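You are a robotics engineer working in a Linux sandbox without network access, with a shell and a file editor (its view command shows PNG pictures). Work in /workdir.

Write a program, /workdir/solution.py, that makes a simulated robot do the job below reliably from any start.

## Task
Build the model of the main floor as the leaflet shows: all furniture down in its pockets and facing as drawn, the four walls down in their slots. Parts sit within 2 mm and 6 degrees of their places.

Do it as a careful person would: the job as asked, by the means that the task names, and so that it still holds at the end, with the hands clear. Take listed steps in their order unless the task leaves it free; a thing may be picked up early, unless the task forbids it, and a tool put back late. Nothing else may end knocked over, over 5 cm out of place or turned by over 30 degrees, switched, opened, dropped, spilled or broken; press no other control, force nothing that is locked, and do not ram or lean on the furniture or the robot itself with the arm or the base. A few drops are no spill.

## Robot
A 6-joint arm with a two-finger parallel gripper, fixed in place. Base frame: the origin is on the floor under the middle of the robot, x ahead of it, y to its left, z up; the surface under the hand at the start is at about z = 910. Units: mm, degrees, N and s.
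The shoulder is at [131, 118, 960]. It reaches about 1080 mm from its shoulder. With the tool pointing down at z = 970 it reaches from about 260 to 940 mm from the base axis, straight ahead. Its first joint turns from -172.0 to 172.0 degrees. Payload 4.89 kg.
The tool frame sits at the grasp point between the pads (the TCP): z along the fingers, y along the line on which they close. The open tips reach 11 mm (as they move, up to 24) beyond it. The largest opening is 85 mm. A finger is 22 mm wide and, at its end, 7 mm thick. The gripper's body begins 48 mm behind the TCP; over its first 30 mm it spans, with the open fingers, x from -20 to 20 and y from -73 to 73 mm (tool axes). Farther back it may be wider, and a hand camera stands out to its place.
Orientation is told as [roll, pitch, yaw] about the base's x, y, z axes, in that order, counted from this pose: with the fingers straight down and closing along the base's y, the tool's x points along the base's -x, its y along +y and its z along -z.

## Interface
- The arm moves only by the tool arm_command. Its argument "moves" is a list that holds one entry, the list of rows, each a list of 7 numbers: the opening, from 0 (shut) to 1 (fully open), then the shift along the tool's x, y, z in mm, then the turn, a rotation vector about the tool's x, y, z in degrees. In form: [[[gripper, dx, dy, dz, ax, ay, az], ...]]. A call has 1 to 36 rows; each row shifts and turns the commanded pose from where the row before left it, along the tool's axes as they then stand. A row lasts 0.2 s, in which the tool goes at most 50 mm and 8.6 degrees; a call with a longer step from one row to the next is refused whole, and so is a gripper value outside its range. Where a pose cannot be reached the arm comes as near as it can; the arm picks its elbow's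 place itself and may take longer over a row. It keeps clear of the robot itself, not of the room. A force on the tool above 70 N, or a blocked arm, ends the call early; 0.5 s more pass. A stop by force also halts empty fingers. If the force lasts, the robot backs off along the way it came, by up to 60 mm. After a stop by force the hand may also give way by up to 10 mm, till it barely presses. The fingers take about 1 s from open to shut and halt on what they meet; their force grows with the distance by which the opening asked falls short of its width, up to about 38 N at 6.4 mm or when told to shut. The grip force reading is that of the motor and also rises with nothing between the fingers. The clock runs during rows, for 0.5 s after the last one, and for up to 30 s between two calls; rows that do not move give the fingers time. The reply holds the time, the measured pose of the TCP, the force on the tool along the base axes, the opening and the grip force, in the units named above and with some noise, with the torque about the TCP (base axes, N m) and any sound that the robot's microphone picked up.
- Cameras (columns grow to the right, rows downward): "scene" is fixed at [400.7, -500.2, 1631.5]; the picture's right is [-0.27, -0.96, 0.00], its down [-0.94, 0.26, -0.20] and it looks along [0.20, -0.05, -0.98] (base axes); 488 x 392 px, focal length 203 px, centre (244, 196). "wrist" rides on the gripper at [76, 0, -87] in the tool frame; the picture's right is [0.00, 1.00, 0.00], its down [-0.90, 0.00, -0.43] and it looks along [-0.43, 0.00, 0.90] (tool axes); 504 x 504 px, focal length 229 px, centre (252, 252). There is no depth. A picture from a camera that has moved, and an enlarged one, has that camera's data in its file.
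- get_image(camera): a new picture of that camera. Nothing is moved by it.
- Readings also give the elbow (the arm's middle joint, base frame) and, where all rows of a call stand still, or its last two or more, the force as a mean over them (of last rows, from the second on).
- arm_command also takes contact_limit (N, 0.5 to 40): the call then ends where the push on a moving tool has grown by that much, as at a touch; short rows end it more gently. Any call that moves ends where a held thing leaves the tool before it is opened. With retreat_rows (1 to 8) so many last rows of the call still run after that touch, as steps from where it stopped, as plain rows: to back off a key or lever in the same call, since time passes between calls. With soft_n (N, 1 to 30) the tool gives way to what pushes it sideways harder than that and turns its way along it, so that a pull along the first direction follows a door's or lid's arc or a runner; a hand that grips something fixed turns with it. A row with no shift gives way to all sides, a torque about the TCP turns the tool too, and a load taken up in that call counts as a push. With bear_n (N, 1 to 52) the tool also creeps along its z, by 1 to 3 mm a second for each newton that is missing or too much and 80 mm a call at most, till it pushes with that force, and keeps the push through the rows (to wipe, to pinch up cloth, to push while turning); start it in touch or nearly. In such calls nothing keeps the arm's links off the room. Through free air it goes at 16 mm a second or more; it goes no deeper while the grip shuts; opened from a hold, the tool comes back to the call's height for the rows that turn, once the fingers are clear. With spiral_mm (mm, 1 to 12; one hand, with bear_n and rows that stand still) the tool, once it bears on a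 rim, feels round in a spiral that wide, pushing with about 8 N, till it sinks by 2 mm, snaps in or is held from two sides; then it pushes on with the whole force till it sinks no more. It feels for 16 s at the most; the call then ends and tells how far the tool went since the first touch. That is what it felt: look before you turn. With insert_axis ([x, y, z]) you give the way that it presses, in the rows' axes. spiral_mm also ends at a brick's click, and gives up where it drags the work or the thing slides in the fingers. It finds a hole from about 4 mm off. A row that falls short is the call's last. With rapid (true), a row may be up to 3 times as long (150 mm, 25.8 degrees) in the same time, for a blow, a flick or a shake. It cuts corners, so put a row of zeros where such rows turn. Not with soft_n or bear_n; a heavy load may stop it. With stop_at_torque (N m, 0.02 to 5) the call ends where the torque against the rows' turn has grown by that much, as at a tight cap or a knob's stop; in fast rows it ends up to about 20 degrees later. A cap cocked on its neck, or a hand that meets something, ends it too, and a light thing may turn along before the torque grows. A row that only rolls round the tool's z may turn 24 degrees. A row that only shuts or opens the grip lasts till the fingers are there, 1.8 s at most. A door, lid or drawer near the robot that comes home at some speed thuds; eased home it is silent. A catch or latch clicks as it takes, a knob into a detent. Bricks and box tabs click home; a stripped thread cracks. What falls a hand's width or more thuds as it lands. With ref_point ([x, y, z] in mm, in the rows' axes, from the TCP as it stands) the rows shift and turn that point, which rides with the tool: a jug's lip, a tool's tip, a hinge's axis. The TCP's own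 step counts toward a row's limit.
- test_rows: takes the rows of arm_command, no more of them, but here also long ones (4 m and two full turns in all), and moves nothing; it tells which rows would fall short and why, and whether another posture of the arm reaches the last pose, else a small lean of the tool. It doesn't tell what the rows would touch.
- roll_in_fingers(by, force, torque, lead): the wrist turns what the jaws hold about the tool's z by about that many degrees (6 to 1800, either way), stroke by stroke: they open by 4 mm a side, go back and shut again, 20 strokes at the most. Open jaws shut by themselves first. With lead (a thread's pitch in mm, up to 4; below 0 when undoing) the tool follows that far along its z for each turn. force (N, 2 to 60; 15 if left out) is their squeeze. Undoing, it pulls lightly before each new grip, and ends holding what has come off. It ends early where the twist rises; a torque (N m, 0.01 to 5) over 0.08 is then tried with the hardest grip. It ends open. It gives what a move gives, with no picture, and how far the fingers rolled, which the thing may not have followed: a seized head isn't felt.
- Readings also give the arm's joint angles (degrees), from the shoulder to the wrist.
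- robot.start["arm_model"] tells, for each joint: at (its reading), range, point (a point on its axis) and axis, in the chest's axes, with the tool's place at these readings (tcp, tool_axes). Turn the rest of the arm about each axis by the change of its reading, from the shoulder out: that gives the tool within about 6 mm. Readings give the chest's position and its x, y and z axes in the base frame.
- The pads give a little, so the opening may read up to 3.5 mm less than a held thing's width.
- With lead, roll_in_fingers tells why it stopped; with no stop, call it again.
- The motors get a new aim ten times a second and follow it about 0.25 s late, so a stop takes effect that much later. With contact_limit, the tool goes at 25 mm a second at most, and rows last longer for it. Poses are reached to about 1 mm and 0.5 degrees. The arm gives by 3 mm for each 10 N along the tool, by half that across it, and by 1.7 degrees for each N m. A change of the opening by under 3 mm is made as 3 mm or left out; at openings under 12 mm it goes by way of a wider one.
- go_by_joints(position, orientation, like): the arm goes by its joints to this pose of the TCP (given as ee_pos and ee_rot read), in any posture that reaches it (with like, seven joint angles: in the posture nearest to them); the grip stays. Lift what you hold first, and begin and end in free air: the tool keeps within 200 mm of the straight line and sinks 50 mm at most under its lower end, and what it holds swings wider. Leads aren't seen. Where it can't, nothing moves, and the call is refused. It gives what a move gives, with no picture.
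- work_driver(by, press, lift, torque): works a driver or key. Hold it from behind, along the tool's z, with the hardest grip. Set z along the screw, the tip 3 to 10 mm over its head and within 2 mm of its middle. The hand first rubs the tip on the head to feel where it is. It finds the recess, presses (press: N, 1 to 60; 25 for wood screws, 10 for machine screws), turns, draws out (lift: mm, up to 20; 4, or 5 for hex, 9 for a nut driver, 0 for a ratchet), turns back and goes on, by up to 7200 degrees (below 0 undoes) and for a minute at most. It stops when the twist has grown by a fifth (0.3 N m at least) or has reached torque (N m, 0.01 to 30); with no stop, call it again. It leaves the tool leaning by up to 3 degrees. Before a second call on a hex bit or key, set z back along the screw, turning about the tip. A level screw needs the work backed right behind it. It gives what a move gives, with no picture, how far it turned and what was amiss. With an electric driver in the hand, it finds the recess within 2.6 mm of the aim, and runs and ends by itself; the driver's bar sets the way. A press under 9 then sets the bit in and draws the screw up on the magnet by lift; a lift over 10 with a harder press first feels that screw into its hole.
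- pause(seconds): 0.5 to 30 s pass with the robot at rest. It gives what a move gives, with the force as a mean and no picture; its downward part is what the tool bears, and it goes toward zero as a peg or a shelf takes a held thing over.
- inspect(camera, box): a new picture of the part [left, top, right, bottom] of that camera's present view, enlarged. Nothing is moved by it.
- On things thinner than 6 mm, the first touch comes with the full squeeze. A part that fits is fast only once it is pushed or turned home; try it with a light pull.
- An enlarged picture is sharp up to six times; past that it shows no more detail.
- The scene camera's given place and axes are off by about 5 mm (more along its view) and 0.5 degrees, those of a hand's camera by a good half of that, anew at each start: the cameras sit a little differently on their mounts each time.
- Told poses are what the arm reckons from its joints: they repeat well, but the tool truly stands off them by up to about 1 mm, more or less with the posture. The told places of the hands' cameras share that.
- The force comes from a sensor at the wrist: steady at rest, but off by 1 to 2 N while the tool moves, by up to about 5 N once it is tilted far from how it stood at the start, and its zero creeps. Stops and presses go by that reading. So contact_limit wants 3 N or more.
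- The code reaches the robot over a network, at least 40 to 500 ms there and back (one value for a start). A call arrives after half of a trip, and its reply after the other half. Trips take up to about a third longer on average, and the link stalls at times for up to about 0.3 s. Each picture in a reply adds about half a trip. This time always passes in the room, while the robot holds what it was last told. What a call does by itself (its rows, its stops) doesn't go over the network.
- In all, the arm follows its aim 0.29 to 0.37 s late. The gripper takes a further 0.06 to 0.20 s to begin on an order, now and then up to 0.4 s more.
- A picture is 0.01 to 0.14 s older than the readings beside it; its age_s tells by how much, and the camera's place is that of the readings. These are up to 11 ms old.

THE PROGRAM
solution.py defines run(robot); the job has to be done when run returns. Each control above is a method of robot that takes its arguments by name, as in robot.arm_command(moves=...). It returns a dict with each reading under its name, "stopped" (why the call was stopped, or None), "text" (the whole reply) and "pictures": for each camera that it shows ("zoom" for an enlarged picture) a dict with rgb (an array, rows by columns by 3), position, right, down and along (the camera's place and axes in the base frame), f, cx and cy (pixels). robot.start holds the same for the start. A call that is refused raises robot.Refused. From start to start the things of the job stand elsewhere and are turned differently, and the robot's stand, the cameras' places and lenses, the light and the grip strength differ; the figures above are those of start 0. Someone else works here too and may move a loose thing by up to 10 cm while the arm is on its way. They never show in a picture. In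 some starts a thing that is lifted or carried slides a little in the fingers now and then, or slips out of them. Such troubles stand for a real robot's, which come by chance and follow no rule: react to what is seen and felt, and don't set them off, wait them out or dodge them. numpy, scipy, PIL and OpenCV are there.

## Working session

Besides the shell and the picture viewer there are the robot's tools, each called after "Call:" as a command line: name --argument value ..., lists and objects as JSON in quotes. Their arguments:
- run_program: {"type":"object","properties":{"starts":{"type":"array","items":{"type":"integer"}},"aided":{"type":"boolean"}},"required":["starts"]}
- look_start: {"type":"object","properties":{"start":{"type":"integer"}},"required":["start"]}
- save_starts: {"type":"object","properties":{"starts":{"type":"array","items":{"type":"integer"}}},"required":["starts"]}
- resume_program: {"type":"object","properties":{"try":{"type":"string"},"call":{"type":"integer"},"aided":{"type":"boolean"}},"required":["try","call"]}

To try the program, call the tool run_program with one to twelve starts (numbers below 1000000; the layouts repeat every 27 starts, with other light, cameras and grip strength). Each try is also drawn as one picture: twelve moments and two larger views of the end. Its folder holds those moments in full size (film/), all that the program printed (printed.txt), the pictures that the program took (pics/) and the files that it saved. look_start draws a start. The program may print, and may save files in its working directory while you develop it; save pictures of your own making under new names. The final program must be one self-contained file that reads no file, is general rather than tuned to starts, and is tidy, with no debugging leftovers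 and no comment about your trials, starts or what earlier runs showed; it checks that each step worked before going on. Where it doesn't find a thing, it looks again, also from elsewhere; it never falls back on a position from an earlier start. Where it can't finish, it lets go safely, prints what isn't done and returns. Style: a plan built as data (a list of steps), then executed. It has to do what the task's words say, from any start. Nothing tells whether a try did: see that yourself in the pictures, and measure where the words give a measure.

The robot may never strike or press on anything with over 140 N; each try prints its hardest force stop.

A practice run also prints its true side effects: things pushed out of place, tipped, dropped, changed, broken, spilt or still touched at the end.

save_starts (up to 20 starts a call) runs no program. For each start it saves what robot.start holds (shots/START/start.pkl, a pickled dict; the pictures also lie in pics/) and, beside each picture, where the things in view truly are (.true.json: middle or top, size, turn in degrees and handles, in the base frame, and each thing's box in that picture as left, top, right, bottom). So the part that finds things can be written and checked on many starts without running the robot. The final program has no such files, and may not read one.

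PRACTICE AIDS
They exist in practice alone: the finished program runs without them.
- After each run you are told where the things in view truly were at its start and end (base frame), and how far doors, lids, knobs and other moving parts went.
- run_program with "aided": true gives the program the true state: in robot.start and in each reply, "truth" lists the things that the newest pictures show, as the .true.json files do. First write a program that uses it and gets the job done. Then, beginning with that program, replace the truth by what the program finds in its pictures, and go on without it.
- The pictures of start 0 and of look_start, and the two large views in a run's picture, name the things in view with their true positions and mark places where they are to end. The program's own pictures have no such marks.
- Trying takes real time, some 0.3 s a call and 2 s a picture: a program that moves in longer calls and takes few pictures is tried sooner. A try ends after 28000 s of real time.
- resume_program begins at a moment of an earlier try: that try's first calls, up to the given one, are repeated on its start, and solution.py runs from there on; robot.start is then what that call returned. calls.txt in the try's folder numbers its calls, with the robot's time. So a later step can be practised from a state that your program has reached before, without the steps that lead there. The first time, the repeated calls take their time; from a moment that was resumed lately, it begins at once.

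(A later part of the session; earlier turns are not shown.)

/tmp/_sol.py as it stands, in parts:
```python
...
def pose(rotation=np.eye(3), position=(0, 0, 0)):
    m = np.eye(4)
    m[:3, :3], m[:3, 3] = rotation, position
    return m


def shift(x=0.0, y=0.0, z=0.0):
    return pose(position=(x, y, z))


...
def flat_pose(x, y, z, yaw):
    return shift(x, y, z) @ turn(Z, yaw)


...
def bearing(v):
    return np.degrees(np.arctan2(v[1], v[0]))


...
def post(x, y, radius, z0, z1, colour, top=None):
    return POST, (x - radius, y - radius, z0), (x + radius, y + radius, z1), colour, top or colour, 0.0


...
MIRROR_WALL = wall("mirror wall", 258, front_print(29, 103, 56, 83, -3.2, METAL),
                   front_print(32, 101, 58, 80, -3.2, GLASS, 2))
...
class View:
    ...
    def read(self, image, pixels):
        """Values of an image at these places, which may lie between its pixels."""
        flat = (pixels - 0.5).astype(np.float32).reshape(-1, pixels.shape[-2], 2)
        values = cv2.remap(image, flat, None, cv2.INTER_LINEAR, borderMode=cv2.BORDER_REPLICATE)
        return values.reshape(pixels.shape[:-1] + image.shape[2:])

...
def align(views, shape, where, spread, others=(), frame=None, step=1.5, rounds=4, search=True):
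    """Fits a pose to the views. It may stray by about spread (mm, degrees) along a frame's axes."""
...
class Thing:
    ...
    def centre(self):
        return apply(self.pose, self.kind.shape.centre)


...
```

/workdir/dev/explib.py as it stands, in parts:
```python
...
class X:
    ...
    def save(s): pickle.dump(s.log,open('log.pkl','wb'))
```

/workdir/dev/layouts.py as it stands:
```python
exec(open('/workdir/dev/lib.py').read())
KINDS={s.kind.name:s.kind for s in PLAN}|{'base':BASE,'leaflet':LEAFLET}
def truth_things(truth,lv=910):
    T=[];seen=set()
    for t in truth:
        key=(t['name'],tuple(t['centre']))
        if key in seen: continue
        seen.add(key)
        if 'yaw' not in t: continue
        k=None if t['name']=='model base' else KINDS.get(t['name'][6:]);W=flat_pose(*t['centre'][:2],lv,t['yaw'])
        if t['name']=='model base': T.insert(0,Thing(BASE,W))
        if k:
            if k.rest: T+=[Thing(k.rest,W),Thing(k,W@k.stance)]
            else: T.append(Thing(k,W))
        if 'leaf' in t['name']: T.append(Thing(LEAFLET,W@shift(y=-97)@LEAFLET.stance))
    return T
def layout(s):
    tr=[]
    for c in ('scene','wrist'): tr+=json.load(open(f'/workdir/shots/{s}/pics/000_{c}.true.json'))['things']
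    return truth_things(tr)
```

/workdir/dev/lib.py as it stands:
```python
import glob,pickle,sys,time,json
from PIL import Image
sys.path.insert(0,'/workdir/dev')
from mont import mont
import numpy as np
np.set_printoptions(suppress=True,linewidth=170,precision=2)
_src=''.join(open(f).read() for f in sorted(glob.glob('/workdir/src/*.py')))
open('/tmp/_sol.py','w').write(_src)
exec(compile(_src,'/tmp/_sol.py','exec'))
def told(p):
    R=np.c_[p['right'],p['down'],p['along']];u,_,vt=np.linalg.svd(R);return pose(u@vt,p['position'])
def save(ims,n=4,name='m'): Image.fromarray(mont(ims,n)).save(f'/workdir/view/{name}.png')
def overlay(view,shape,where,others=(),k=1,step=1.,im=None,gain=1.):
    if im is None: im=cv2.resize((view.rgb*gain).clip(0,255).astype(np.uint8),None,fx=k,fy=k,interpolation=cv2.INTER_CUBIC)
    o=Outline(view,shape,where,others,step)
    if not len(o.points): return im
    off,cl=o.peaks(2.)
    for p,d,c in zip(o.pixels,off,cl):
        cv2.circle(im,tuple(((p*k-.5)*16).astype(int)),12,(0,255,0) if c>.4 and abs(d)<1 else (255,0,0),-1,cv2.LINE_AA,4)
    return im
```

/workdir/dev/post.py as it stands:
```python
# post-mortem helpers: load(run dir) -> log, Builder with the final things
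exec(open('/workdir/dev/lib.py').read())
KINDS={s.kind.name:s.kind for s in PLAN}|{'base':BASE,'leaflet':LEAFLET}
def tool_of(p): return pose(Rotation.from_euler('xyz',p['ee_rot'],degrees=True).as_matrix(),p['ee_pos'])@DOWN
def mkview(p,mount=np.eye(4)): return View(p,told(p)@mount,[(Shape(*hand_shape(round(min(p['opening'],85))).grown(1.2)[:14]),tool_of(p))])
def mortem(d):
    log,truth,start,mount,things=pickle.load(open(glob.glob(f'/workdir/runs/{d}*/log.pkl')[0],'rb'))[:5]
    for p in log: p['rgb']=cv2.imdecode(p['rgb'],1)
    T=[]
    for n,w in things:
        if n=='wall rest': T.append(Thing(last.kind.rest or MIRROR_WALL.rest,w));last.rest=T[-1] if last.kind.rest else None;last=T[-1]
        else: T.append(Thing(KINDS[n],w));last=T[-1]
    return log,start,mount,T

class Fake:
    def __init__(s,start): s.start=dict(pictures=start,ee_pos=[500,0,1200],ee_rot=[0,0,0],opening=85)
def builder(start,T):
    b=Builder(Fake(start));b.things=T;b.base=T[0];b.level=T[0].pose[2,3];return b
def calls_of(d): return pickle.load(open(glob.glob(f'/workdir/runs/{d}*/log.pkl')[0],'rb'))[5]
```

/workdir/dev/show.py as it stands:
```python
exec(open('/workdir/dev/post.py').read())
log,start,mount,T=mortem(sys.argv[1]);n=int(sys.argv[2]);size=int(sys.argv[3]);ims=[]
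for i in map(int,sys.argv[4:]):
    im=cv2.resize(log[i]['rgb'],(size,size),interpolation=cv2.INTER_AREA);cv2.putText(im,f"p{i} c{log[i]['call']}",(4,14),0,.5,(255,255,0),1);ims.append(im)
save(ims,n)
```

```bash
cd /workdir && for s in 0 4 11 35; do echo ==== $s; cut -c1-200 runs/022_start$s/full.txt | grep -v 'taps ok' | tail -42; done
```

```text
==== 0
[669 p286 2030s] search missing ['wide window wall']
[669 p286 2030s] plan lean 0 w6 tw0 cost 0.0+0.5+0.5 
[694 p296 2112s] examine 1 0.90/288 wide window wall off -0.2 0.0 -0.7 -0.1 0.1 -0.1
   BLOCKED mirror wall mirror wall [ 560. -484.  983.] yaw 45 up 1.00
[696 p297 2131s] plan lean 0 w6 tw0 cost 0.0+0.6+0.5 
[720 p307 2211s] examine 1 0.77/279 three window wall off 0.5 0.1 -0.9 0.0 0.0 -0.1
[722 p308 2212s] plan lean 14 w6 tw0 cost 1.3+0.7+0.7 
mirror wall: it is not where it was
[734 p314 2237s] search missing ['mirror wall', 'wide window wall']
[740 p317 2280s] search missing ['mirror wall', 'wide window wall']
[724 p309 2280s] examine 0 0.14/206 mirror wall [ 560. -484.  983.] yaw 45 up 1.00
[789 p341 2435s] search missing ['mirror wall', 'wide window wall']
[842 p367 2615s] search missing ['mirror wall', 'wide window wall']
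   [843] STOP the arm fell short [ 1.8 -0.3  0.5]
   [844] STOP the arm fell short [ 1.7 -0.1  0.8]
   [845] STOP the arm fell short [1.2 0.1 1.1]
   [846] STOP the arm fell short [ 1.1 -0.4 -0.1]
   [862] STOP stopped in row 3: the arm was blocked; the commanded pose is now the measured one [ 0.7 -1.6  2. ]
[913 p398 2824s] search missing ['mirror wall', 'wide window wall']
[930 p406 2876s] search missing ['fridge', 'mirror wall', 'wide window wall']
[936 p409 2936s] search missing ['wide window wall']
[920 p401 2936s] examine 0 0.15/396 fridge off 0.0 -0.0 0.0 0.0 0.0 0.0
[936 p409 2954s] examine 1 0.71/754 fridge [ 717. -398.  925.] yaw -57 up -0.01
   BLOCKED fridge fridge [ 717. -398.  925.] yaw -57 up -0.01
[950 p416 2979s] search missing ['range', 'wide window wall']
[956 p419 3050s] search missing ['wide window wall']
[940 p411 3050s] examine 0 0.10/539 range off -0.0 0.0 0.0 0.0 0.0 0.0
[966 p424 3079s] search missing ['range', 'wide window wall']
[972 p427 3153s] search missing ['range', 'wide window wall']
[956 p419 3153s] examine 0 0.18/966 range off 1.2 -7.0 7.5 -0.4 0.5 -9.1
[1020 p451 3338s] search missing ['range', 'wide window wall']
[1073 p477 3538s] search missing ['range', 'wide window wall']
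   [1074] STOP the arm fell short [1.4 0.3 0.6]
   [1075] STOP the arm fell short [1.3 0.2 0.1]
   [1076] STOP the arm fell short [0.8 0.2 0.6]
   [1077] STOP the arm fell short [ 0.7 -0.7  0.6]
   [1093] STOP stopped in row 2: the arm was blocked; the commanded pose is now the measured one [ 0.1 -0.9  0.8]
[1144 p508 3769s] search missing ['range', 'wide window wall']
Not done: the fridge of step 2 is not in its place.
Not done: the range of step 2 is not in its place.
Not done: the mirror wall of step 5 is not in its place.
Not done: the cupboard wall of step 5 is not in its place.
==== 4
[268 p109 801s] examine 1 0.74/423 chair [867. 170. 931.] yaw 142 up 1.00
[272 p111 802s] plan lean 0 w20 tw0 cost 0.0+0.6+0.6 
[288 p117 875s] examine 1 0.81/318 chair off -0.6 -0.2 0.5 -0.4 -0.1 0.1
[296 p121 900s] examine 1 0.70/339 lamp table [ 191. -418.  934.] yaw -21 up 1.00
[300 p123 902s] plan lean 0 w18 tw0 cost 0.0+0.5+0.7 
   [311] taps [np.float64(5.9), np.float64(6.0), np.float64(0.6), np.float64(0.6)] True
[318 p129 950s] examine 1 0.81/301 lamp table off -0.4 -0.3 0.4 -0.3 -0.1 -0.5
[320 p130 962s] examine 1 0.71/619 sofa [ 410. -643.  930.] yaw -90 up 1.00
[325 p132 968s] plan lean 0 w36 tw0 cost 0.0+0.6+1.1 
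[341 p138 1053s] examine 1 0.81/391 sofa off -0.2 -0.2 -0.4 -0.2 0.0 -0.1
[343 p139 1061s] examine 1 0.67/602 coffee table [ 357. -396.  921.] yaw 125 up 1.00
[347 p141 1064s] plan lean 1 w36 tw0 cost 0.4+0.7+1.2 
[363 p147 1121s] examine 1 0.79/574 coffee table off -0.3 -0.0 -0.3 0.3 0.4 0.2
[371 p151 1149s] examine 1 0.88/286 mirror wall [ 756. -463.  977.] yaw -161 up 1.00
[375 p153 1150s] plan lean 10 w6 tw0 cost 1.7+0.6+0.7 
[400 p163 1277s] examine 1 0.93/176 mirror wall off -0.7 -0.4 -0.3 -0.0 0.1 -0.1
[403 p164 1287s] examine 1 0.86/281 cupboard wall [ 860. -265.  977.] yaw -134 up 1.00
[407 p166 1290s] plan lean 10 w6 tw0 cost 0.1+0.7+1.1 
   [413] STOP stopped in row 8: the held thing left the tool; the commanded pose is now the measured one [0.2 1.  0.2]
cupboard wall: it slipped out of the fingers
[420 p170 1336s] search missing ['wide window wall']
[427 p173 1410s] search missing []
[427 p173 1428s] examine 1 0.87/290 cupboard wall [ 860. -266.  977.] yaw -134 up 1.00
   BLOCKED cupboard wall cupboard wall [ 860. -266.  977.] yaw -134 up 1.00
[431 p175 1448s] examine 1 0.89/279 wide window wall [818. -44. 978.] yaw 127 up 1.00
   BLOCKED cupboard wall wide window wall [818. -44. 978.] yaw 127 up 1.00
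[436 p177 1453s] examine 1 0.72/265 three window wall [ 498. -493.  978.] yaw 127 up 1.00
   BLOCKED cupboard wall three window wall [ 498. -493.  978.] yaw 127 up 1.00
[446 p182 1470s] plan lean 0 w6 tw0 cost 0.0+0.6+0.5 
[470 p192 1554s] examine 1 0.89/252 wide window wall off -0.1 0.5 -0.4 0.1 -0.0 0.0
   BLOCKED cupboard wall cupboard wall [ 860. -266.  977.] yaw -134 up 1.00
   BLOCKED cupboard wall three window wall [ 498. -493.  978.] yaw 127 up 1.00
[472 p193 1566s] plan lean 0 w6 tw0 cost 0.0+0.5+0.5 
   [477] STOP stopped in row 8: the held thing left the tool; the commanded pose is now the measured one [0.1 0.2 0.4]
three window wall: it slipped out of the fingers
[484 p197 1616s] search missing ['wide window wall']
[490 p200 1663s] search missing []
[490 p200 1676s] examine 1 0.72/289 three window wall [ 501. -492.  977.] yaw 127 up 1.00
   BLOCKED three window wall three window wall [ 501. -492.  977.] yaw 127 up 1.00
   BLOCKED three window wall cupboard wall [ 860. -266.  977.] yaw -134 up 1.00
Not done: the cupboard wall of step 5 is not in its place.
Not done: the three window wall of step 5 is not in its place.
==== 11
[314 p133 859s] examine 1 0.81/311 chair off -0.2 -0.9 -0.5 -0.2 0.1 -0.2
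[316 p134 865s] examine 1 0.72/417 chair [  18. -811.  932.] yaw -110 up 1.00
[320 p136 868s] plan lean 0 w20 tw0 cost 0.0+0.7+0.9 
[338 p142 935s] examine 1 0.70/344 chair off -0.5 0.3 0.9 0.1 0.5 -0.4
[340 p143 944s] examine 1 0.65/458 chair [ 553. -109.  931.] yaw 39 up 1.00
[344 p145 945s] plan lean 0 w20 tw0 cost 0.0+0.5+0.7 
[360 p151 1006s] examine 1 0.67/329 chair off -0.1 -0.8 -2.0 -0.7 0.2 -0.1
[368 p155 1035s] examine 1 0.74/349 lamp table [ 498. -817.  935.] yaw 27 up 1.00
[372 p157 1035s] plan lean 10 w18 tw0 cost 0.1+1.2+1.2 
[389 p163 1093s] examine 1 0.64/282 lamp table off 0.3 -0.4 -0.6 -0.7 0.0 0.0
[391 p164 1103s] examine 1 0.74/539 sofa [  167. -1004.   930.] yaw 6 up 1.00
[395 p166 1112s] plan lean 30 w34 tw0 cost 1.8+3.5+2.5 STAGE
   [402] STOP stopped in row 6: the held thing left the tool; the commanded pose is now the measured one [-0.1 -1.2  0.1]
sofa: it slipped out of the fingers
[409 p170 1168s] search missing []
[409 p170 1186s] examine 1 0.79/581 sofa [  94. -950.  930.] yaw 5 up 1.00
[413 p172 1188s] plan lean 20 w34 tw0 cost 1.2+1.3+3.1 
[432 p178 1276s] examine 1 0.76/327 sofa off 0.0 0.2 -0.1 -0.3 -0.1 -0.0
[440 p182 1304s] examine 1 0.63/667 coffee table [ -26. -687.  922.] yaw 102 up 1.00
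[444 p184 1306s] plan lean 11 w36 tw0 cost 0.5+0.7+2.4 
   [450] STOP stopped in row 19: the held thing left the tool; the commanded pose is now the measured one [ 0.  -0.8 -1. ]
coffee table: it slipped out of the fingers
[457 p188 1380s] search missing []
[457 p188 1398s] examine 1 0.57/629 coffee table [  79. -640.  922.] yaw 164 up -1.00
   BLOCKED coffee table coffee table [  79. -640.  922.] yaw 164 up -1.00
[467 p193 1434s] examine 1 0.81/238 mirror wall [ 382. -723.  978.] yaw -142 up 1.00
[472 p195 1434s] plan lean 10 w6 tw0 cost 1.3+0.7+0.6 
[496 p205 1517s] examine 1 0.88/255 mirror wall off 0.4 0.7 -0.6 0.3 -0.1 0.0
   BLOCKED coffee table coffee table [  79. -640.  922.] yaw 164 up -1.00
[504 p209 1544s] examine 1 0.83/296 cupboard wall [ 541. -560.  977.] yaw -131 up 1.00
[508 p211 1545s] plan lean 0 w6 tw0 cost 0.0+0.7+0.7 
[533 p221 1642s] examine 1 0.93/177 cupboard wall off -0.5 0.2 -0.2 0.0 -0.1 -0.0
   BLOCKED coffee table coffee table [  79. -640.  922.] yaw 164 up -1.00
[541 p225 1671s] examine 1 0.81/274 wide window wall [ 603. -330.  978.] yaw -33 up 1.00
[545 p227 1672s] plan lean 0 w6 tw0 cost 0.0+0.5+0.5 
[569 p237 1745s] examine 1 0.81/246 wide window wall off 0.6 -0.1 -0.6 -0.1 -0.1 -0.0
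   BLOCKED coffee table coffee table [  79. -640.  922.] yaw 164 up -1.00
[577 p241 1771s] examine 1 0.79/324 three window wall [ 170. -727.  978.] yaw -48 up 1.00
[581 p243 1772s] plan lean 0 w6 tw0 cost 0.0+0.6+0.6 
[605 p253 1839s] examine 1 0.72/270 three window wall off 0.2 0.1 -0.1 -0.1 0.0 0.0
   BLOCKED coffee table coffee table [  79. -640.  922.] yaw 164 up -1.00
Not done: the coffee table of step 4 is not in its place.
==== 35
[239 p102 601s] examine 1 0.76/360 chair off -0.1 -0.2 -0.1 -0.3 0.1 0.1
[241 p103 610s] examine 1 0.68/449 chair [882. 168. 933.] yaw 77 up 1.00
[245 p105 611s] plan lean 10 w20 tw0 cost 0.1+0.9+1.3 
[263 p111 683s] examine 1 0.72/315 chair off 0.2 -0.1 -0.1 -0.5 -0.3 -0.1
[265 p112 693s] examine 1 0.69/421 chair [972.  79. 932.] yaw -107 up 1.00
[269 p114 694s] plan lean 10 w20 tw15 cost 0.1+6.5+0.7 STAGE
[281 p117 724s] examine 1 0.64/491 chair [725. 367. 932.] yaw 1 up 1.00
[283 p118 725s] plan lean 0 w20 tw0 cost 0.0+0.7+0.7 
[300 p124 774s] examine 1 0.62/378 chair off 0.4 -0.9 -0.2 -0.8 0.2 -0.3
[302 p125 783s] examine 1 0.71/412 chair [ 709. -588.  933.] yaw 166 up 1.00
[306 p127 784s] plan lean 10 w20 tw0 cost 0.1+0.8+1.0 
   [318 p130] in hand 2.0 0.1 -3.3 -0.0 -0.7 -0.0
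[324 p133 854s] examine 1 0.78/367 chair off 0.2 -0.5 -0.1 -0.1 0.1 -0.3
[332 p137 881s] examine 1 0.75/364 lamp table [ 866. -487.  935.] yaw 74 up 1.00
[336 p139 882s] plan lean 20 w18 tw0 cost 0.4+0.6+1.8 
[352 p145 922s] examine 1 0.70/273 lamp table off -0.3 -0.3 -0.3 0.0 -0.1 -0.9
[354 p146 929s] examine 1 0.76/581 sofa [ 543. -516.  930.] yaw 42 up 1.00
[358 p148 932s] plan lean 0 w36 tw0 cost 0.0+0.7+1.0 
[375 p154 988s] examine 1 0.75/416 sofa off -0.3 0.0 -0.2 -0.4 0.1 -0.0
[377 p155 996s] examine 1 0.71/619 coffee table [ 614. -299.  922.] yaw 157 up 1.00
[381 p157 999s] plan lean 0 w36 tw0 cost 0.4+0.7+1.3 
   [391 p160] in hand 0.4 0.3 -0.5 0.0 -2.4 -0.0
[397 p163 1079s] examine 1 0.60/593 coffee table off 0.1 0.5 -0.7 0.8 -0.7 -0.0
[405 p167 1105s] examine 1 0.82/262 mirror wall [ 897. -205.  978.] yaw -97 up 1.00
[409 p169 1107s] plan lean 40 w6 tw0 cost 4.3+0.7+0.5 
   [419 p172] in hand -1.5 0.4 -2.4 0.1 0.6 -0.1
[434 p179 1194s] examine 1 0.81/196 mirror wall off 0.9 1.0 -0.2 4.4 -0.1 0.1
   BLOCKED mirror wall mirror wall [ 554. -152.  980.] yaw -179 up 1.00
[436 p180 1231s] examine 1 0.73/360 cupboard wall [903.  46. 978.] yaw -84 up 1.00
[440 p182 1233s] plan lean 10 w6 tw0 cost 0.1+1.1+0.9 
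[465 p192 1348s] examine 1 0.77/237 cupboard wall off -0.2 -0.1 0.0 0.0 -0.2 0.1
   BLOCKED mirror wall mirror wall [ 554. -152.  980.] yaw -179 up 1.00
[467 p193 1402s] examine 1 0.87/292 wide window wall [755. 198. 978.] yaw 18 up 1.00
[471 p195 1404s] plan lean 0 w6 tw0 cost 0.0+0.5+0.7 
[495 p205 1489s] examine 1 0.90/290 wide window wall off -0.3 0.0 0.1 -0.2 -0.1 -0.0
   BLOCKED mirror wall mirror wall [ 554. -152.  980.] yaw -179 up 1.00
[497 p206 1523s] examine 1 0.74/330 three window wall [ 800. -371.  978.] yaw 25 up 1.00
[501 p208 1524s] plan lean 0 w6 tw0 cost 0.0+0.6+0.6 
[525 p218 1603s] examine 1 0.76/293 three window wall off 0.9 0.2 0.0 -0.0 -0.2 -0.1
   BLOCKED mirror wall mirror wall [ 554. -152.  980.] yaw -179 up 1.00
[527 p219 1648s] review mirror wall
Not done: the mirror wall of step 5 is not in its place.
```

```bash
cd /workdir && cut -c1-200 runs/022_start0/full.txt | grep -v 'taps ok' | head -90 | tail -48; ls runs/022_start0; OMP_NUM_THREADS=1 python3 - <<'E'
exec(open('/workdir/dev/post.py').read())
for d in ('022_start4',):
    log,start,mount,T=mortem(d)
    for t in T: print(t.kind.name,t.centre.round(),round(bearing(t.pose[:,0])),round(t.pose[2,2],3))
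E
```

```text
[357 p147 1017s] examine 1 0.77/547 coffee table off 0.0 -0.0 -0.4 -0.3 -0.1 0.3
[365 p151 1043s] examine 1 0.66/224 mirror wall [ 588. -649.  978.] yaw 23 up 1.00
[369 p153 1043s] plan lean 10 w6 tw0 cost 1.3+0.7+0.7 
[395 p163 1153s] examine 1 0.18/210 mirror wall [ 563. -483.  985.] yaw 45 up 1.00
[397 p164 1154s] plan lean 7 w6 tw0 cost 1.3+0.7+0.7 
   [408 p167] in hand 2.8 0.5 1.2 0.0 0.3 -0.1
[423 p174 1274s] examine 1 0.61/229 mirror wall [ 560. -484.  983.] yaw 45 up 1.00
   BLOCKED mirror wall mirror wall [ 560. -484.  983.] yaw 45 up 1.00
[425 p175 1310s] examine 1 0.83/317 cupboard wall [ 825. -382.  978.] yaw -130 up 1.00
[429 p177 1311s] plan lean 20 w6 tw0 cost 0.4+0.7+1.1 
[482 p199 1553s] search missing ['wide window wall']
[488 p202 1601s] search missing ['wide window wall']
[474 p195 1601s] examine 0 0.35/281 cupboard wall off -4.0 -0.2 5.2 -0.1 -0.1 0.1
[488 p202 1616s] examine 1 0.88/304 wide window wall [ 794. -225.  978.] yaw -26 up 1.00
   BLOCKED cupboard wall wide window wall [ 794. -225.  978.] yaw -26 up 1.00
[492 p204 1620s] examine 1 0.76/293 three window wall [ 351. -620.  978.] yaw 142 up 1.00
   BLOCKED cupboard wall three window wall [ 351. -620.  978.] yaw 142 up 1.00
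[544 p230 1740s] search missing ['wide window wall']
[597 p256 1870s] search missing ['wide window wall']
   [598] STOP the arm fell short [1.7 1.  0.8]
   [599] STOP the arm fell short [1.1 0.1 1. ]
   [600] STOP the arm fell short [1.8 0.  1. ]
   [601] STOP the arm fell short [ 1.7 -0.1  0.6]
   [615] STOP stopped in row 8: the arm was blocked (hand on something outside); the commanded pose is now the measured one [ 1.2 -0.4  1.2]
   [616] STOP stopped in row 2: the arm was blocked; the commanded pose is now the measured one [ 0.4 -0.8  1.4]
   [617] STOP stopped in row 3: the arm was blocked; the commanded pose is now the measured one [ 0.3 -0.5  1.7]
   [618] STOP stopped in row 4: the arm was blocked (hand on something outside); the commanded pose is now the measured one [0.3 0.1 1.3]
   [619] STOP stopped in row 3: the arm was blocked (hand on something outside); the commanded pose is now the measured one [ 0.3 -0.8  1.5]
[669 p286 2030s] search missing ['wide window wall']
[669 p286 2030s] plan lean 0 w6 tw0 cost 0.0+0.5+0.5 
[694 p296 2112s] examine 1 0.90/288 wide window wall off -0.2 0.0 -0.7 -0.1 0.1 -0.1
   BLOCKED mirror wall mirror wall [ 560. -484.  983.] yaw 45 up 1.00
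[696 p297 2131s] plan lean 0 w6 tw0 cost 0.0+0.6+0.5 
[720 p307 2211s] examine 1 0.77/279 three window wall off 0.5 0.1 -0.9 0.0 0.0 -0.1
[722 p308 2212s] plan lean 14 w6 tw0 cost 1.3+0.7+0.7 
mirror wall: it is not where it was
[734 p314 2237s] search missing ['mirror wall', 'wide window wall']
[740 p317 2280s] search missing ['mirror wall', 'wide window wall']
[724 p309 2280s] examine 0 0.14/206 mirror wall [ 560. -484.  983.] yaw 45 up 1.00
[789 p341 2435s] search missing ['mirror wall', 'wide window wall']
[842 p367 2615s] search missing ['mirror wall', 'wide window wall']
   [843] STOP the arm fell short [ 1.8 -0.3  0.5]
   [844] STOP the arm fell short [ 1.7 -0.1  0.8]
   [845] STOP the arm fell short [1.2 0.1 1.1]
   [846] STOP the arm fell short [ 1.1 -0.4 -0.1]
   [862] STOP stopped in row 3: the arm was blocked; the commanded pose is now the measured one [ 0.7 -1.6  2. ]
[913 p398 2824s] search missing ['mirror wall', 'wide window wall']
[930 p406 2876s] search missing ['fridge', 'mirror wall', 'wide window wall']
calls.txt
film
film.png
full.txt
log.pkl
pics
printed.txt
solution.py
base [ 659. -272.  920.] -135 1.0
leaflet [1126. -273. 1049.] -149 0.866
mirror wall [ 663. -375.  979.] -135 1.0
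wall rest [ 756. -463.  920.] -161 1.0
wall rest [ 861. -265.  921.] -135 1.0
wide window wall [ 806. -128.  979.] 135 1.0
wall rest [818. -44. 921.] 127 1.0
wall rest [ 498. -493.  921.] 127 1.0
dining table [ 654. -279.  942.] 45 1.0
sink counter [ 804. -151.  950.] -45 1.0
island [ 709. -181.  945.] -135 1.0
sofa [ 578. -387.  943.] -135 1.0
chair [ 626. -307.  945.] 135 1.0
chair [ 683. -307.  945.] -135 1.0
lamp table [ 655. -355.  948.] 45 1.0
coffee table [ 576. -356.  935.] -135 1.0
chair [ 683. -250.  945.] -45 1.0
range [ 798. -212.  950.] -135 1.0
chair [ 626. -251.  945.] 45 1.0
fridge [ 759. -248.  962.] -135 1.0
cupboard wall [ 860. -266.  977.] -134 1.0
wall rest [ 860. -266.  920.] -134 1.0
three window wall [ 501. -492.  977.] 127 0.999
wall rest [ 500. -494.  921.] 127 0.999
```

```bash
cd /workdir && OMP_NUM_THREADS=1 python3 dev/show.py 022_start0 5 300 148 149 150 151 152 153 154 155 157 158 161 162 163 164 173 174 175 194 195 196; cat runs/022_start0/printed.txt | head -5; grep -n 'wall' runs/022_start0/printed.txt | head
```

```text
[0 p0 120s] survey edge [-45.22 254.  ] level 910.7 n=22 missing []
   [203] STOP stopped in row 36: the held thing left the tool; the commanded pose is now the measured one [-0.9  0.9  0.3]
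chair: it slipped out of the fingers
   BLOCKED mirror wall mirror wall [ 560. -484.  983.] yaw 45 up 1.00
[482 p199 1553s] search missing ['wide window wall']
4:   BLOCKED mirror wall mirror wall [ 560. -484.  983.] yaw 45 up 1.00
5:[482 p199 1553s] search missing ['wide window wall']
6:[488 p202 1601s] search missing ['wide window wall']
7:[474 p195 1601s] examine 0 0.35/281 cupboard wall off -4.0 -0.2 5.2 -0.1 -0.1 0.1
8:   BLOCKED cupboard wall wide window wall [ 794. -225.  978.] yaw -26 up 1.00
9:   BLOCKED cupboard wall three window wall [ 351. -620.  978.] yaw 142 up 1.00
10:[544 p230 1740s] search missing ['wide window wall']
11:[597 p256 1870s] search missing ['wide window wall']
21:[669 p286 2030s] search missing ['wide window wall']
22:   BLOCKED mirror wall mirror wall [ 560. -484.  983.] yaw 45 up 1.00
```

View /workdir/view/m.png

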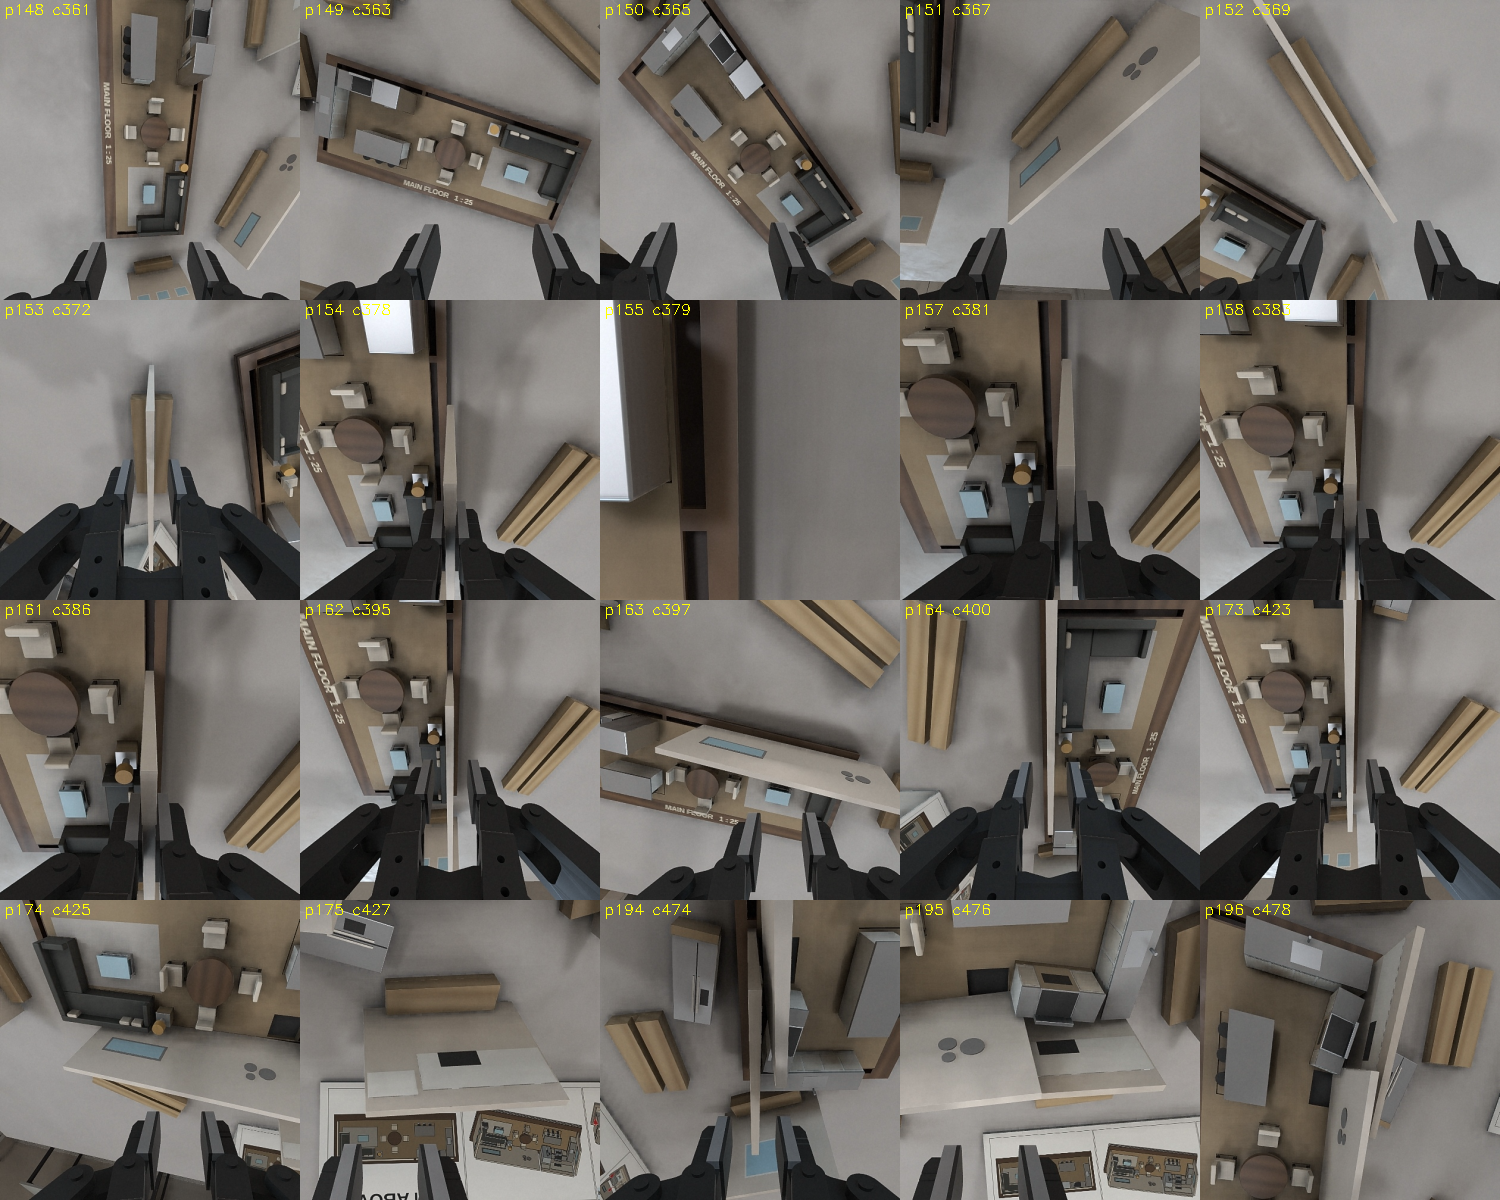

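```bash
cd /workdir && OMP_NUM_THREADS=1 python3 - <<'E'
exec(open('/workdir/dev/post.py').read());exec(open('/workdir/dev/layouts.py').read().split('\n',1)[1])
for t in layout(0):
    if 'wall' in t.kind.name: print(t.kind.name,t.centre.round(),round(bearing(t.pose[:,0])))
ims=[]
log,start,mount,T=mortem('022_start0')
W=flat_pose(588,-649,910.7,23)@MIRROR_WALL.stance
tw=[t for t in layout(0) if t.kind is MIRROR_WALL][0]
for i in (151,152):
    v=mkview(log[i],mount)
    for w in (W,shift(z=.7)@tw.pose):
        m=align([v],MIRROR_WALL.shape,w,(1,1,1,1,1,1),step=4)
        print(i,m.support,m.count)
        ims.append(cv2.resize(overlay(v,MIRROR_WALL.shape,m.pose,step=3),(500,500)))
log,start,mount,T=mortem('022_start4')
for i in (151,163): ims.append(cv2.resize(log[i]['rgb'],(500,500)))
save(ims,3)
E
```

```text
wall rest [ 631. -630.  920.] -157
mirror wall [ 631. -630.  977.] -157
wall rest [ 825. -382.  920.] -130
cupboard wall [ 825. -382.  977.] -130
wall rest [ 794. -224.  920.] -26
wide window wall [ 794. -224.  977.] -26
151 0.5373744370516941 232.0
151 0.7785557277831243 296.5
152 0.7628311628798583 77.15
152 0.9477657037642359 70.25
```

View /workdir/view/m.png

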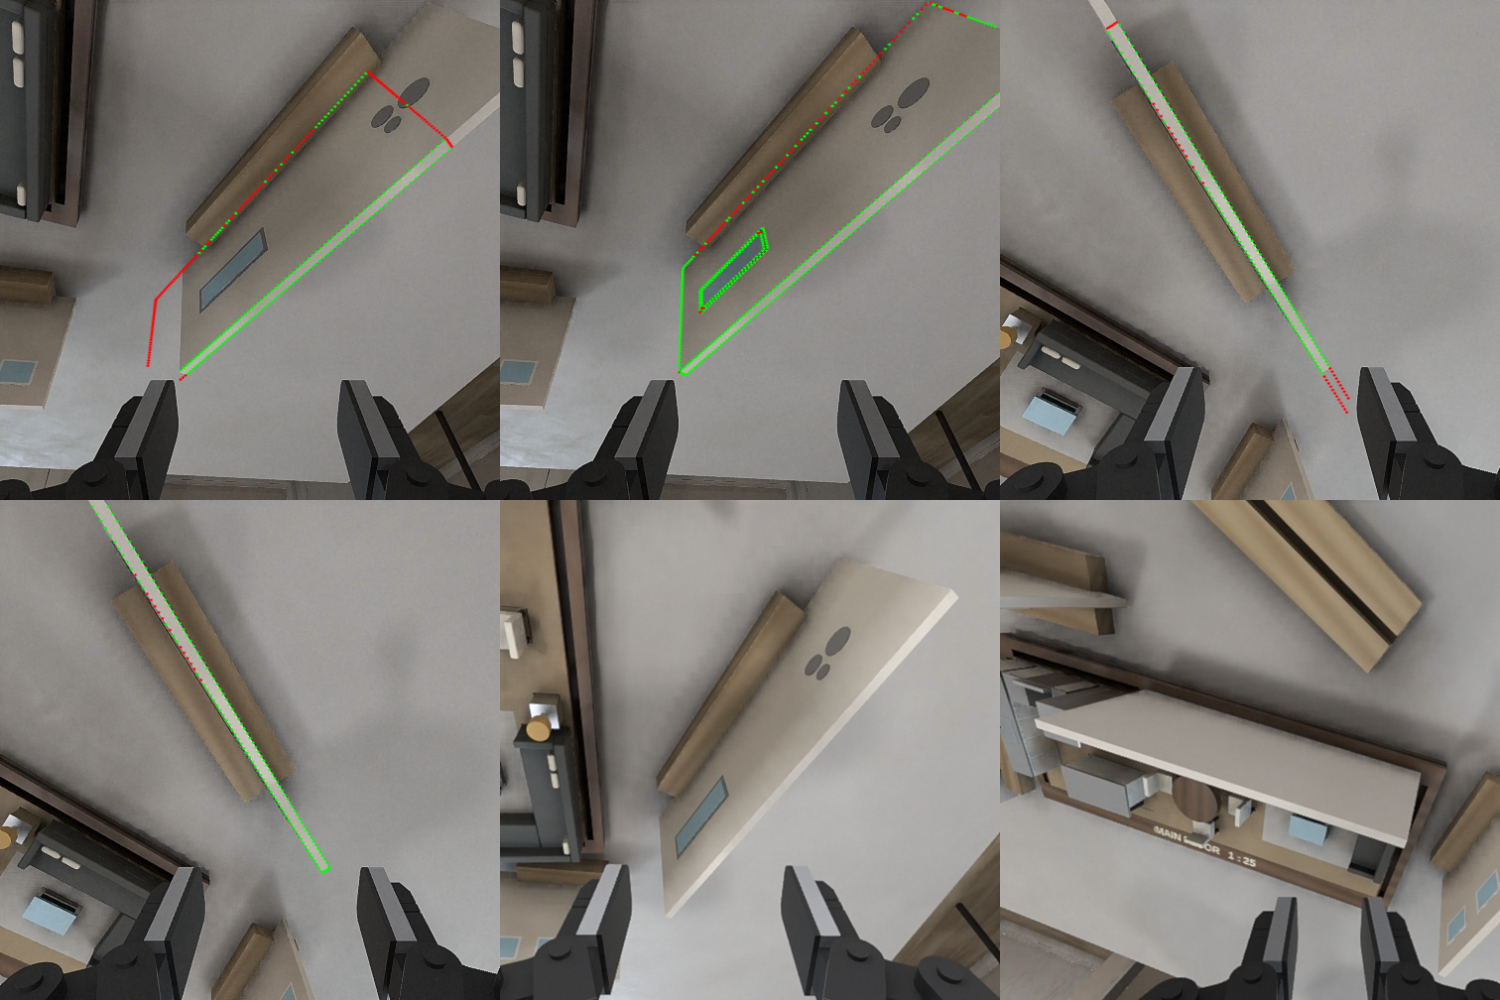

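```bash
cd /workdir && for d in runs/01[5-9]_* runs/02*; do f=$d/full.txt; [ -f $f ] || f=$d/printed.txt; echo "$(basename $d) plans $(grep -c '] plan' $f) slips: $(grep -B1 'slipped' $f | grep -o 'row [0-9]*\|^[a-z ]*: it slipped' | sed 's/: it slipped//' | tr '\n' ';') moved: $(grep -c 'examine 0\|not where' $f) $(grep -o 'edge \[.*\] level' $f)"; done; OMP_NUM_THREADS=1 python3 - <<'E'
exec(open('/workdir/dev/post.py').read())
ims=[]
for s in (0,4,11,15,29,35):
    ims.append(cv2.resize(np.array(Image.open(sorted(glob.glob(f'/workdir/runs/022_start{s}/film/*'))[0]).convert('RGB')),(560,420)))
print(sorted(glob.glob(f'/workdir/runs/022_start{s}/film/*')))
save(ims,3)
E
```

```text
015_start11 plans 0 slips:  moved: 0 
015_start13 plans 0 slips:  moved: 0 
016_start13 plans 0 slips:  moved: 0 
017_start11 plans 0 slips:  moved: 0 
017_start18 plans 0 slips:  moved: 0 
017_start2 plans 0 slips:  moved: 0 
018_start0 plans 19 slips:  moved: 4 edge [-45.21 254.  ] level
019_start1 plans 0 slips:  moved: 0 
019_start13 plans 0 slips:  moved: 0 
019_start20 plans 0 slips:  moved: 0 
020_start0 plans 24 slips: row 6;chair;row 5;sofa; moved: 3 edge [-45.22 254.  ] level
020_start11 plans 20 slips:  moved: 1 edge [-45.49 206.  ] level
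020_start15 plans 26 slips: row 5;range;row 6;sink counter;row 7;chair; moved: 3 edge [  0.15 236.  ] level
020_start4 plans 20 slips: row 7;chair;row 8;mirror wall; moved: 5 edge [-45.42 203.  ] level
021_start0 plans 0 slips:  moved: 0 
021_start11 plans 0 slips:  moved: 0 
021_start4 plans 0 slips:  moved: 0 
022_start0 plans 19 slips: row 36;chair; moved: 6 edge [-45.22 254.  ] level
022_start11 plans 18 slips: row 22;chair;row 6;sofa;row 19;coffee table; moved: 0 edge [-45.49 206.  ] level
022_start15 plans 20 slips: row 5;range; moved: 0 edge [  0.15 236.  ] level
022_start29 plans 16 slips:  moved: 0 edge [  0.6 239. ] level
022_start35 plans 18 slips:  moved: 0 edge [ -1.08 290.  ] level
022_start4 plans 17 slips: row 13;fridge;row 8;cupboard wall;row 8;three window wall; moved: 0 edge [-45.42 203.  ] level
['/workdir/runs/022_start35/film/00_0s.png', '/workdir/runs/022_start35/film/01_46s.png', '/workdir/runs/022_start35/film/02_90s.png', '/workdir/runs/022_start35/film/03_165s.png', '/workdir/runs/022_start35/film/04_243s.png', '/workdir/runs/022_start35/film/05_345s.png', '/workdir/runs/022_start35/film/06_485s.png', '/workdir/runs/022_start35/film/07_682s.png', '/workdir/runs/022_start35/film/08_945s.png', '/workdir/runs/022_start35/film/09_1111s.png', '/workdir/runs/022_start35/film/10_1324s.png', '/workdir/runs/022_start35/film/11_1507s.png']
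```

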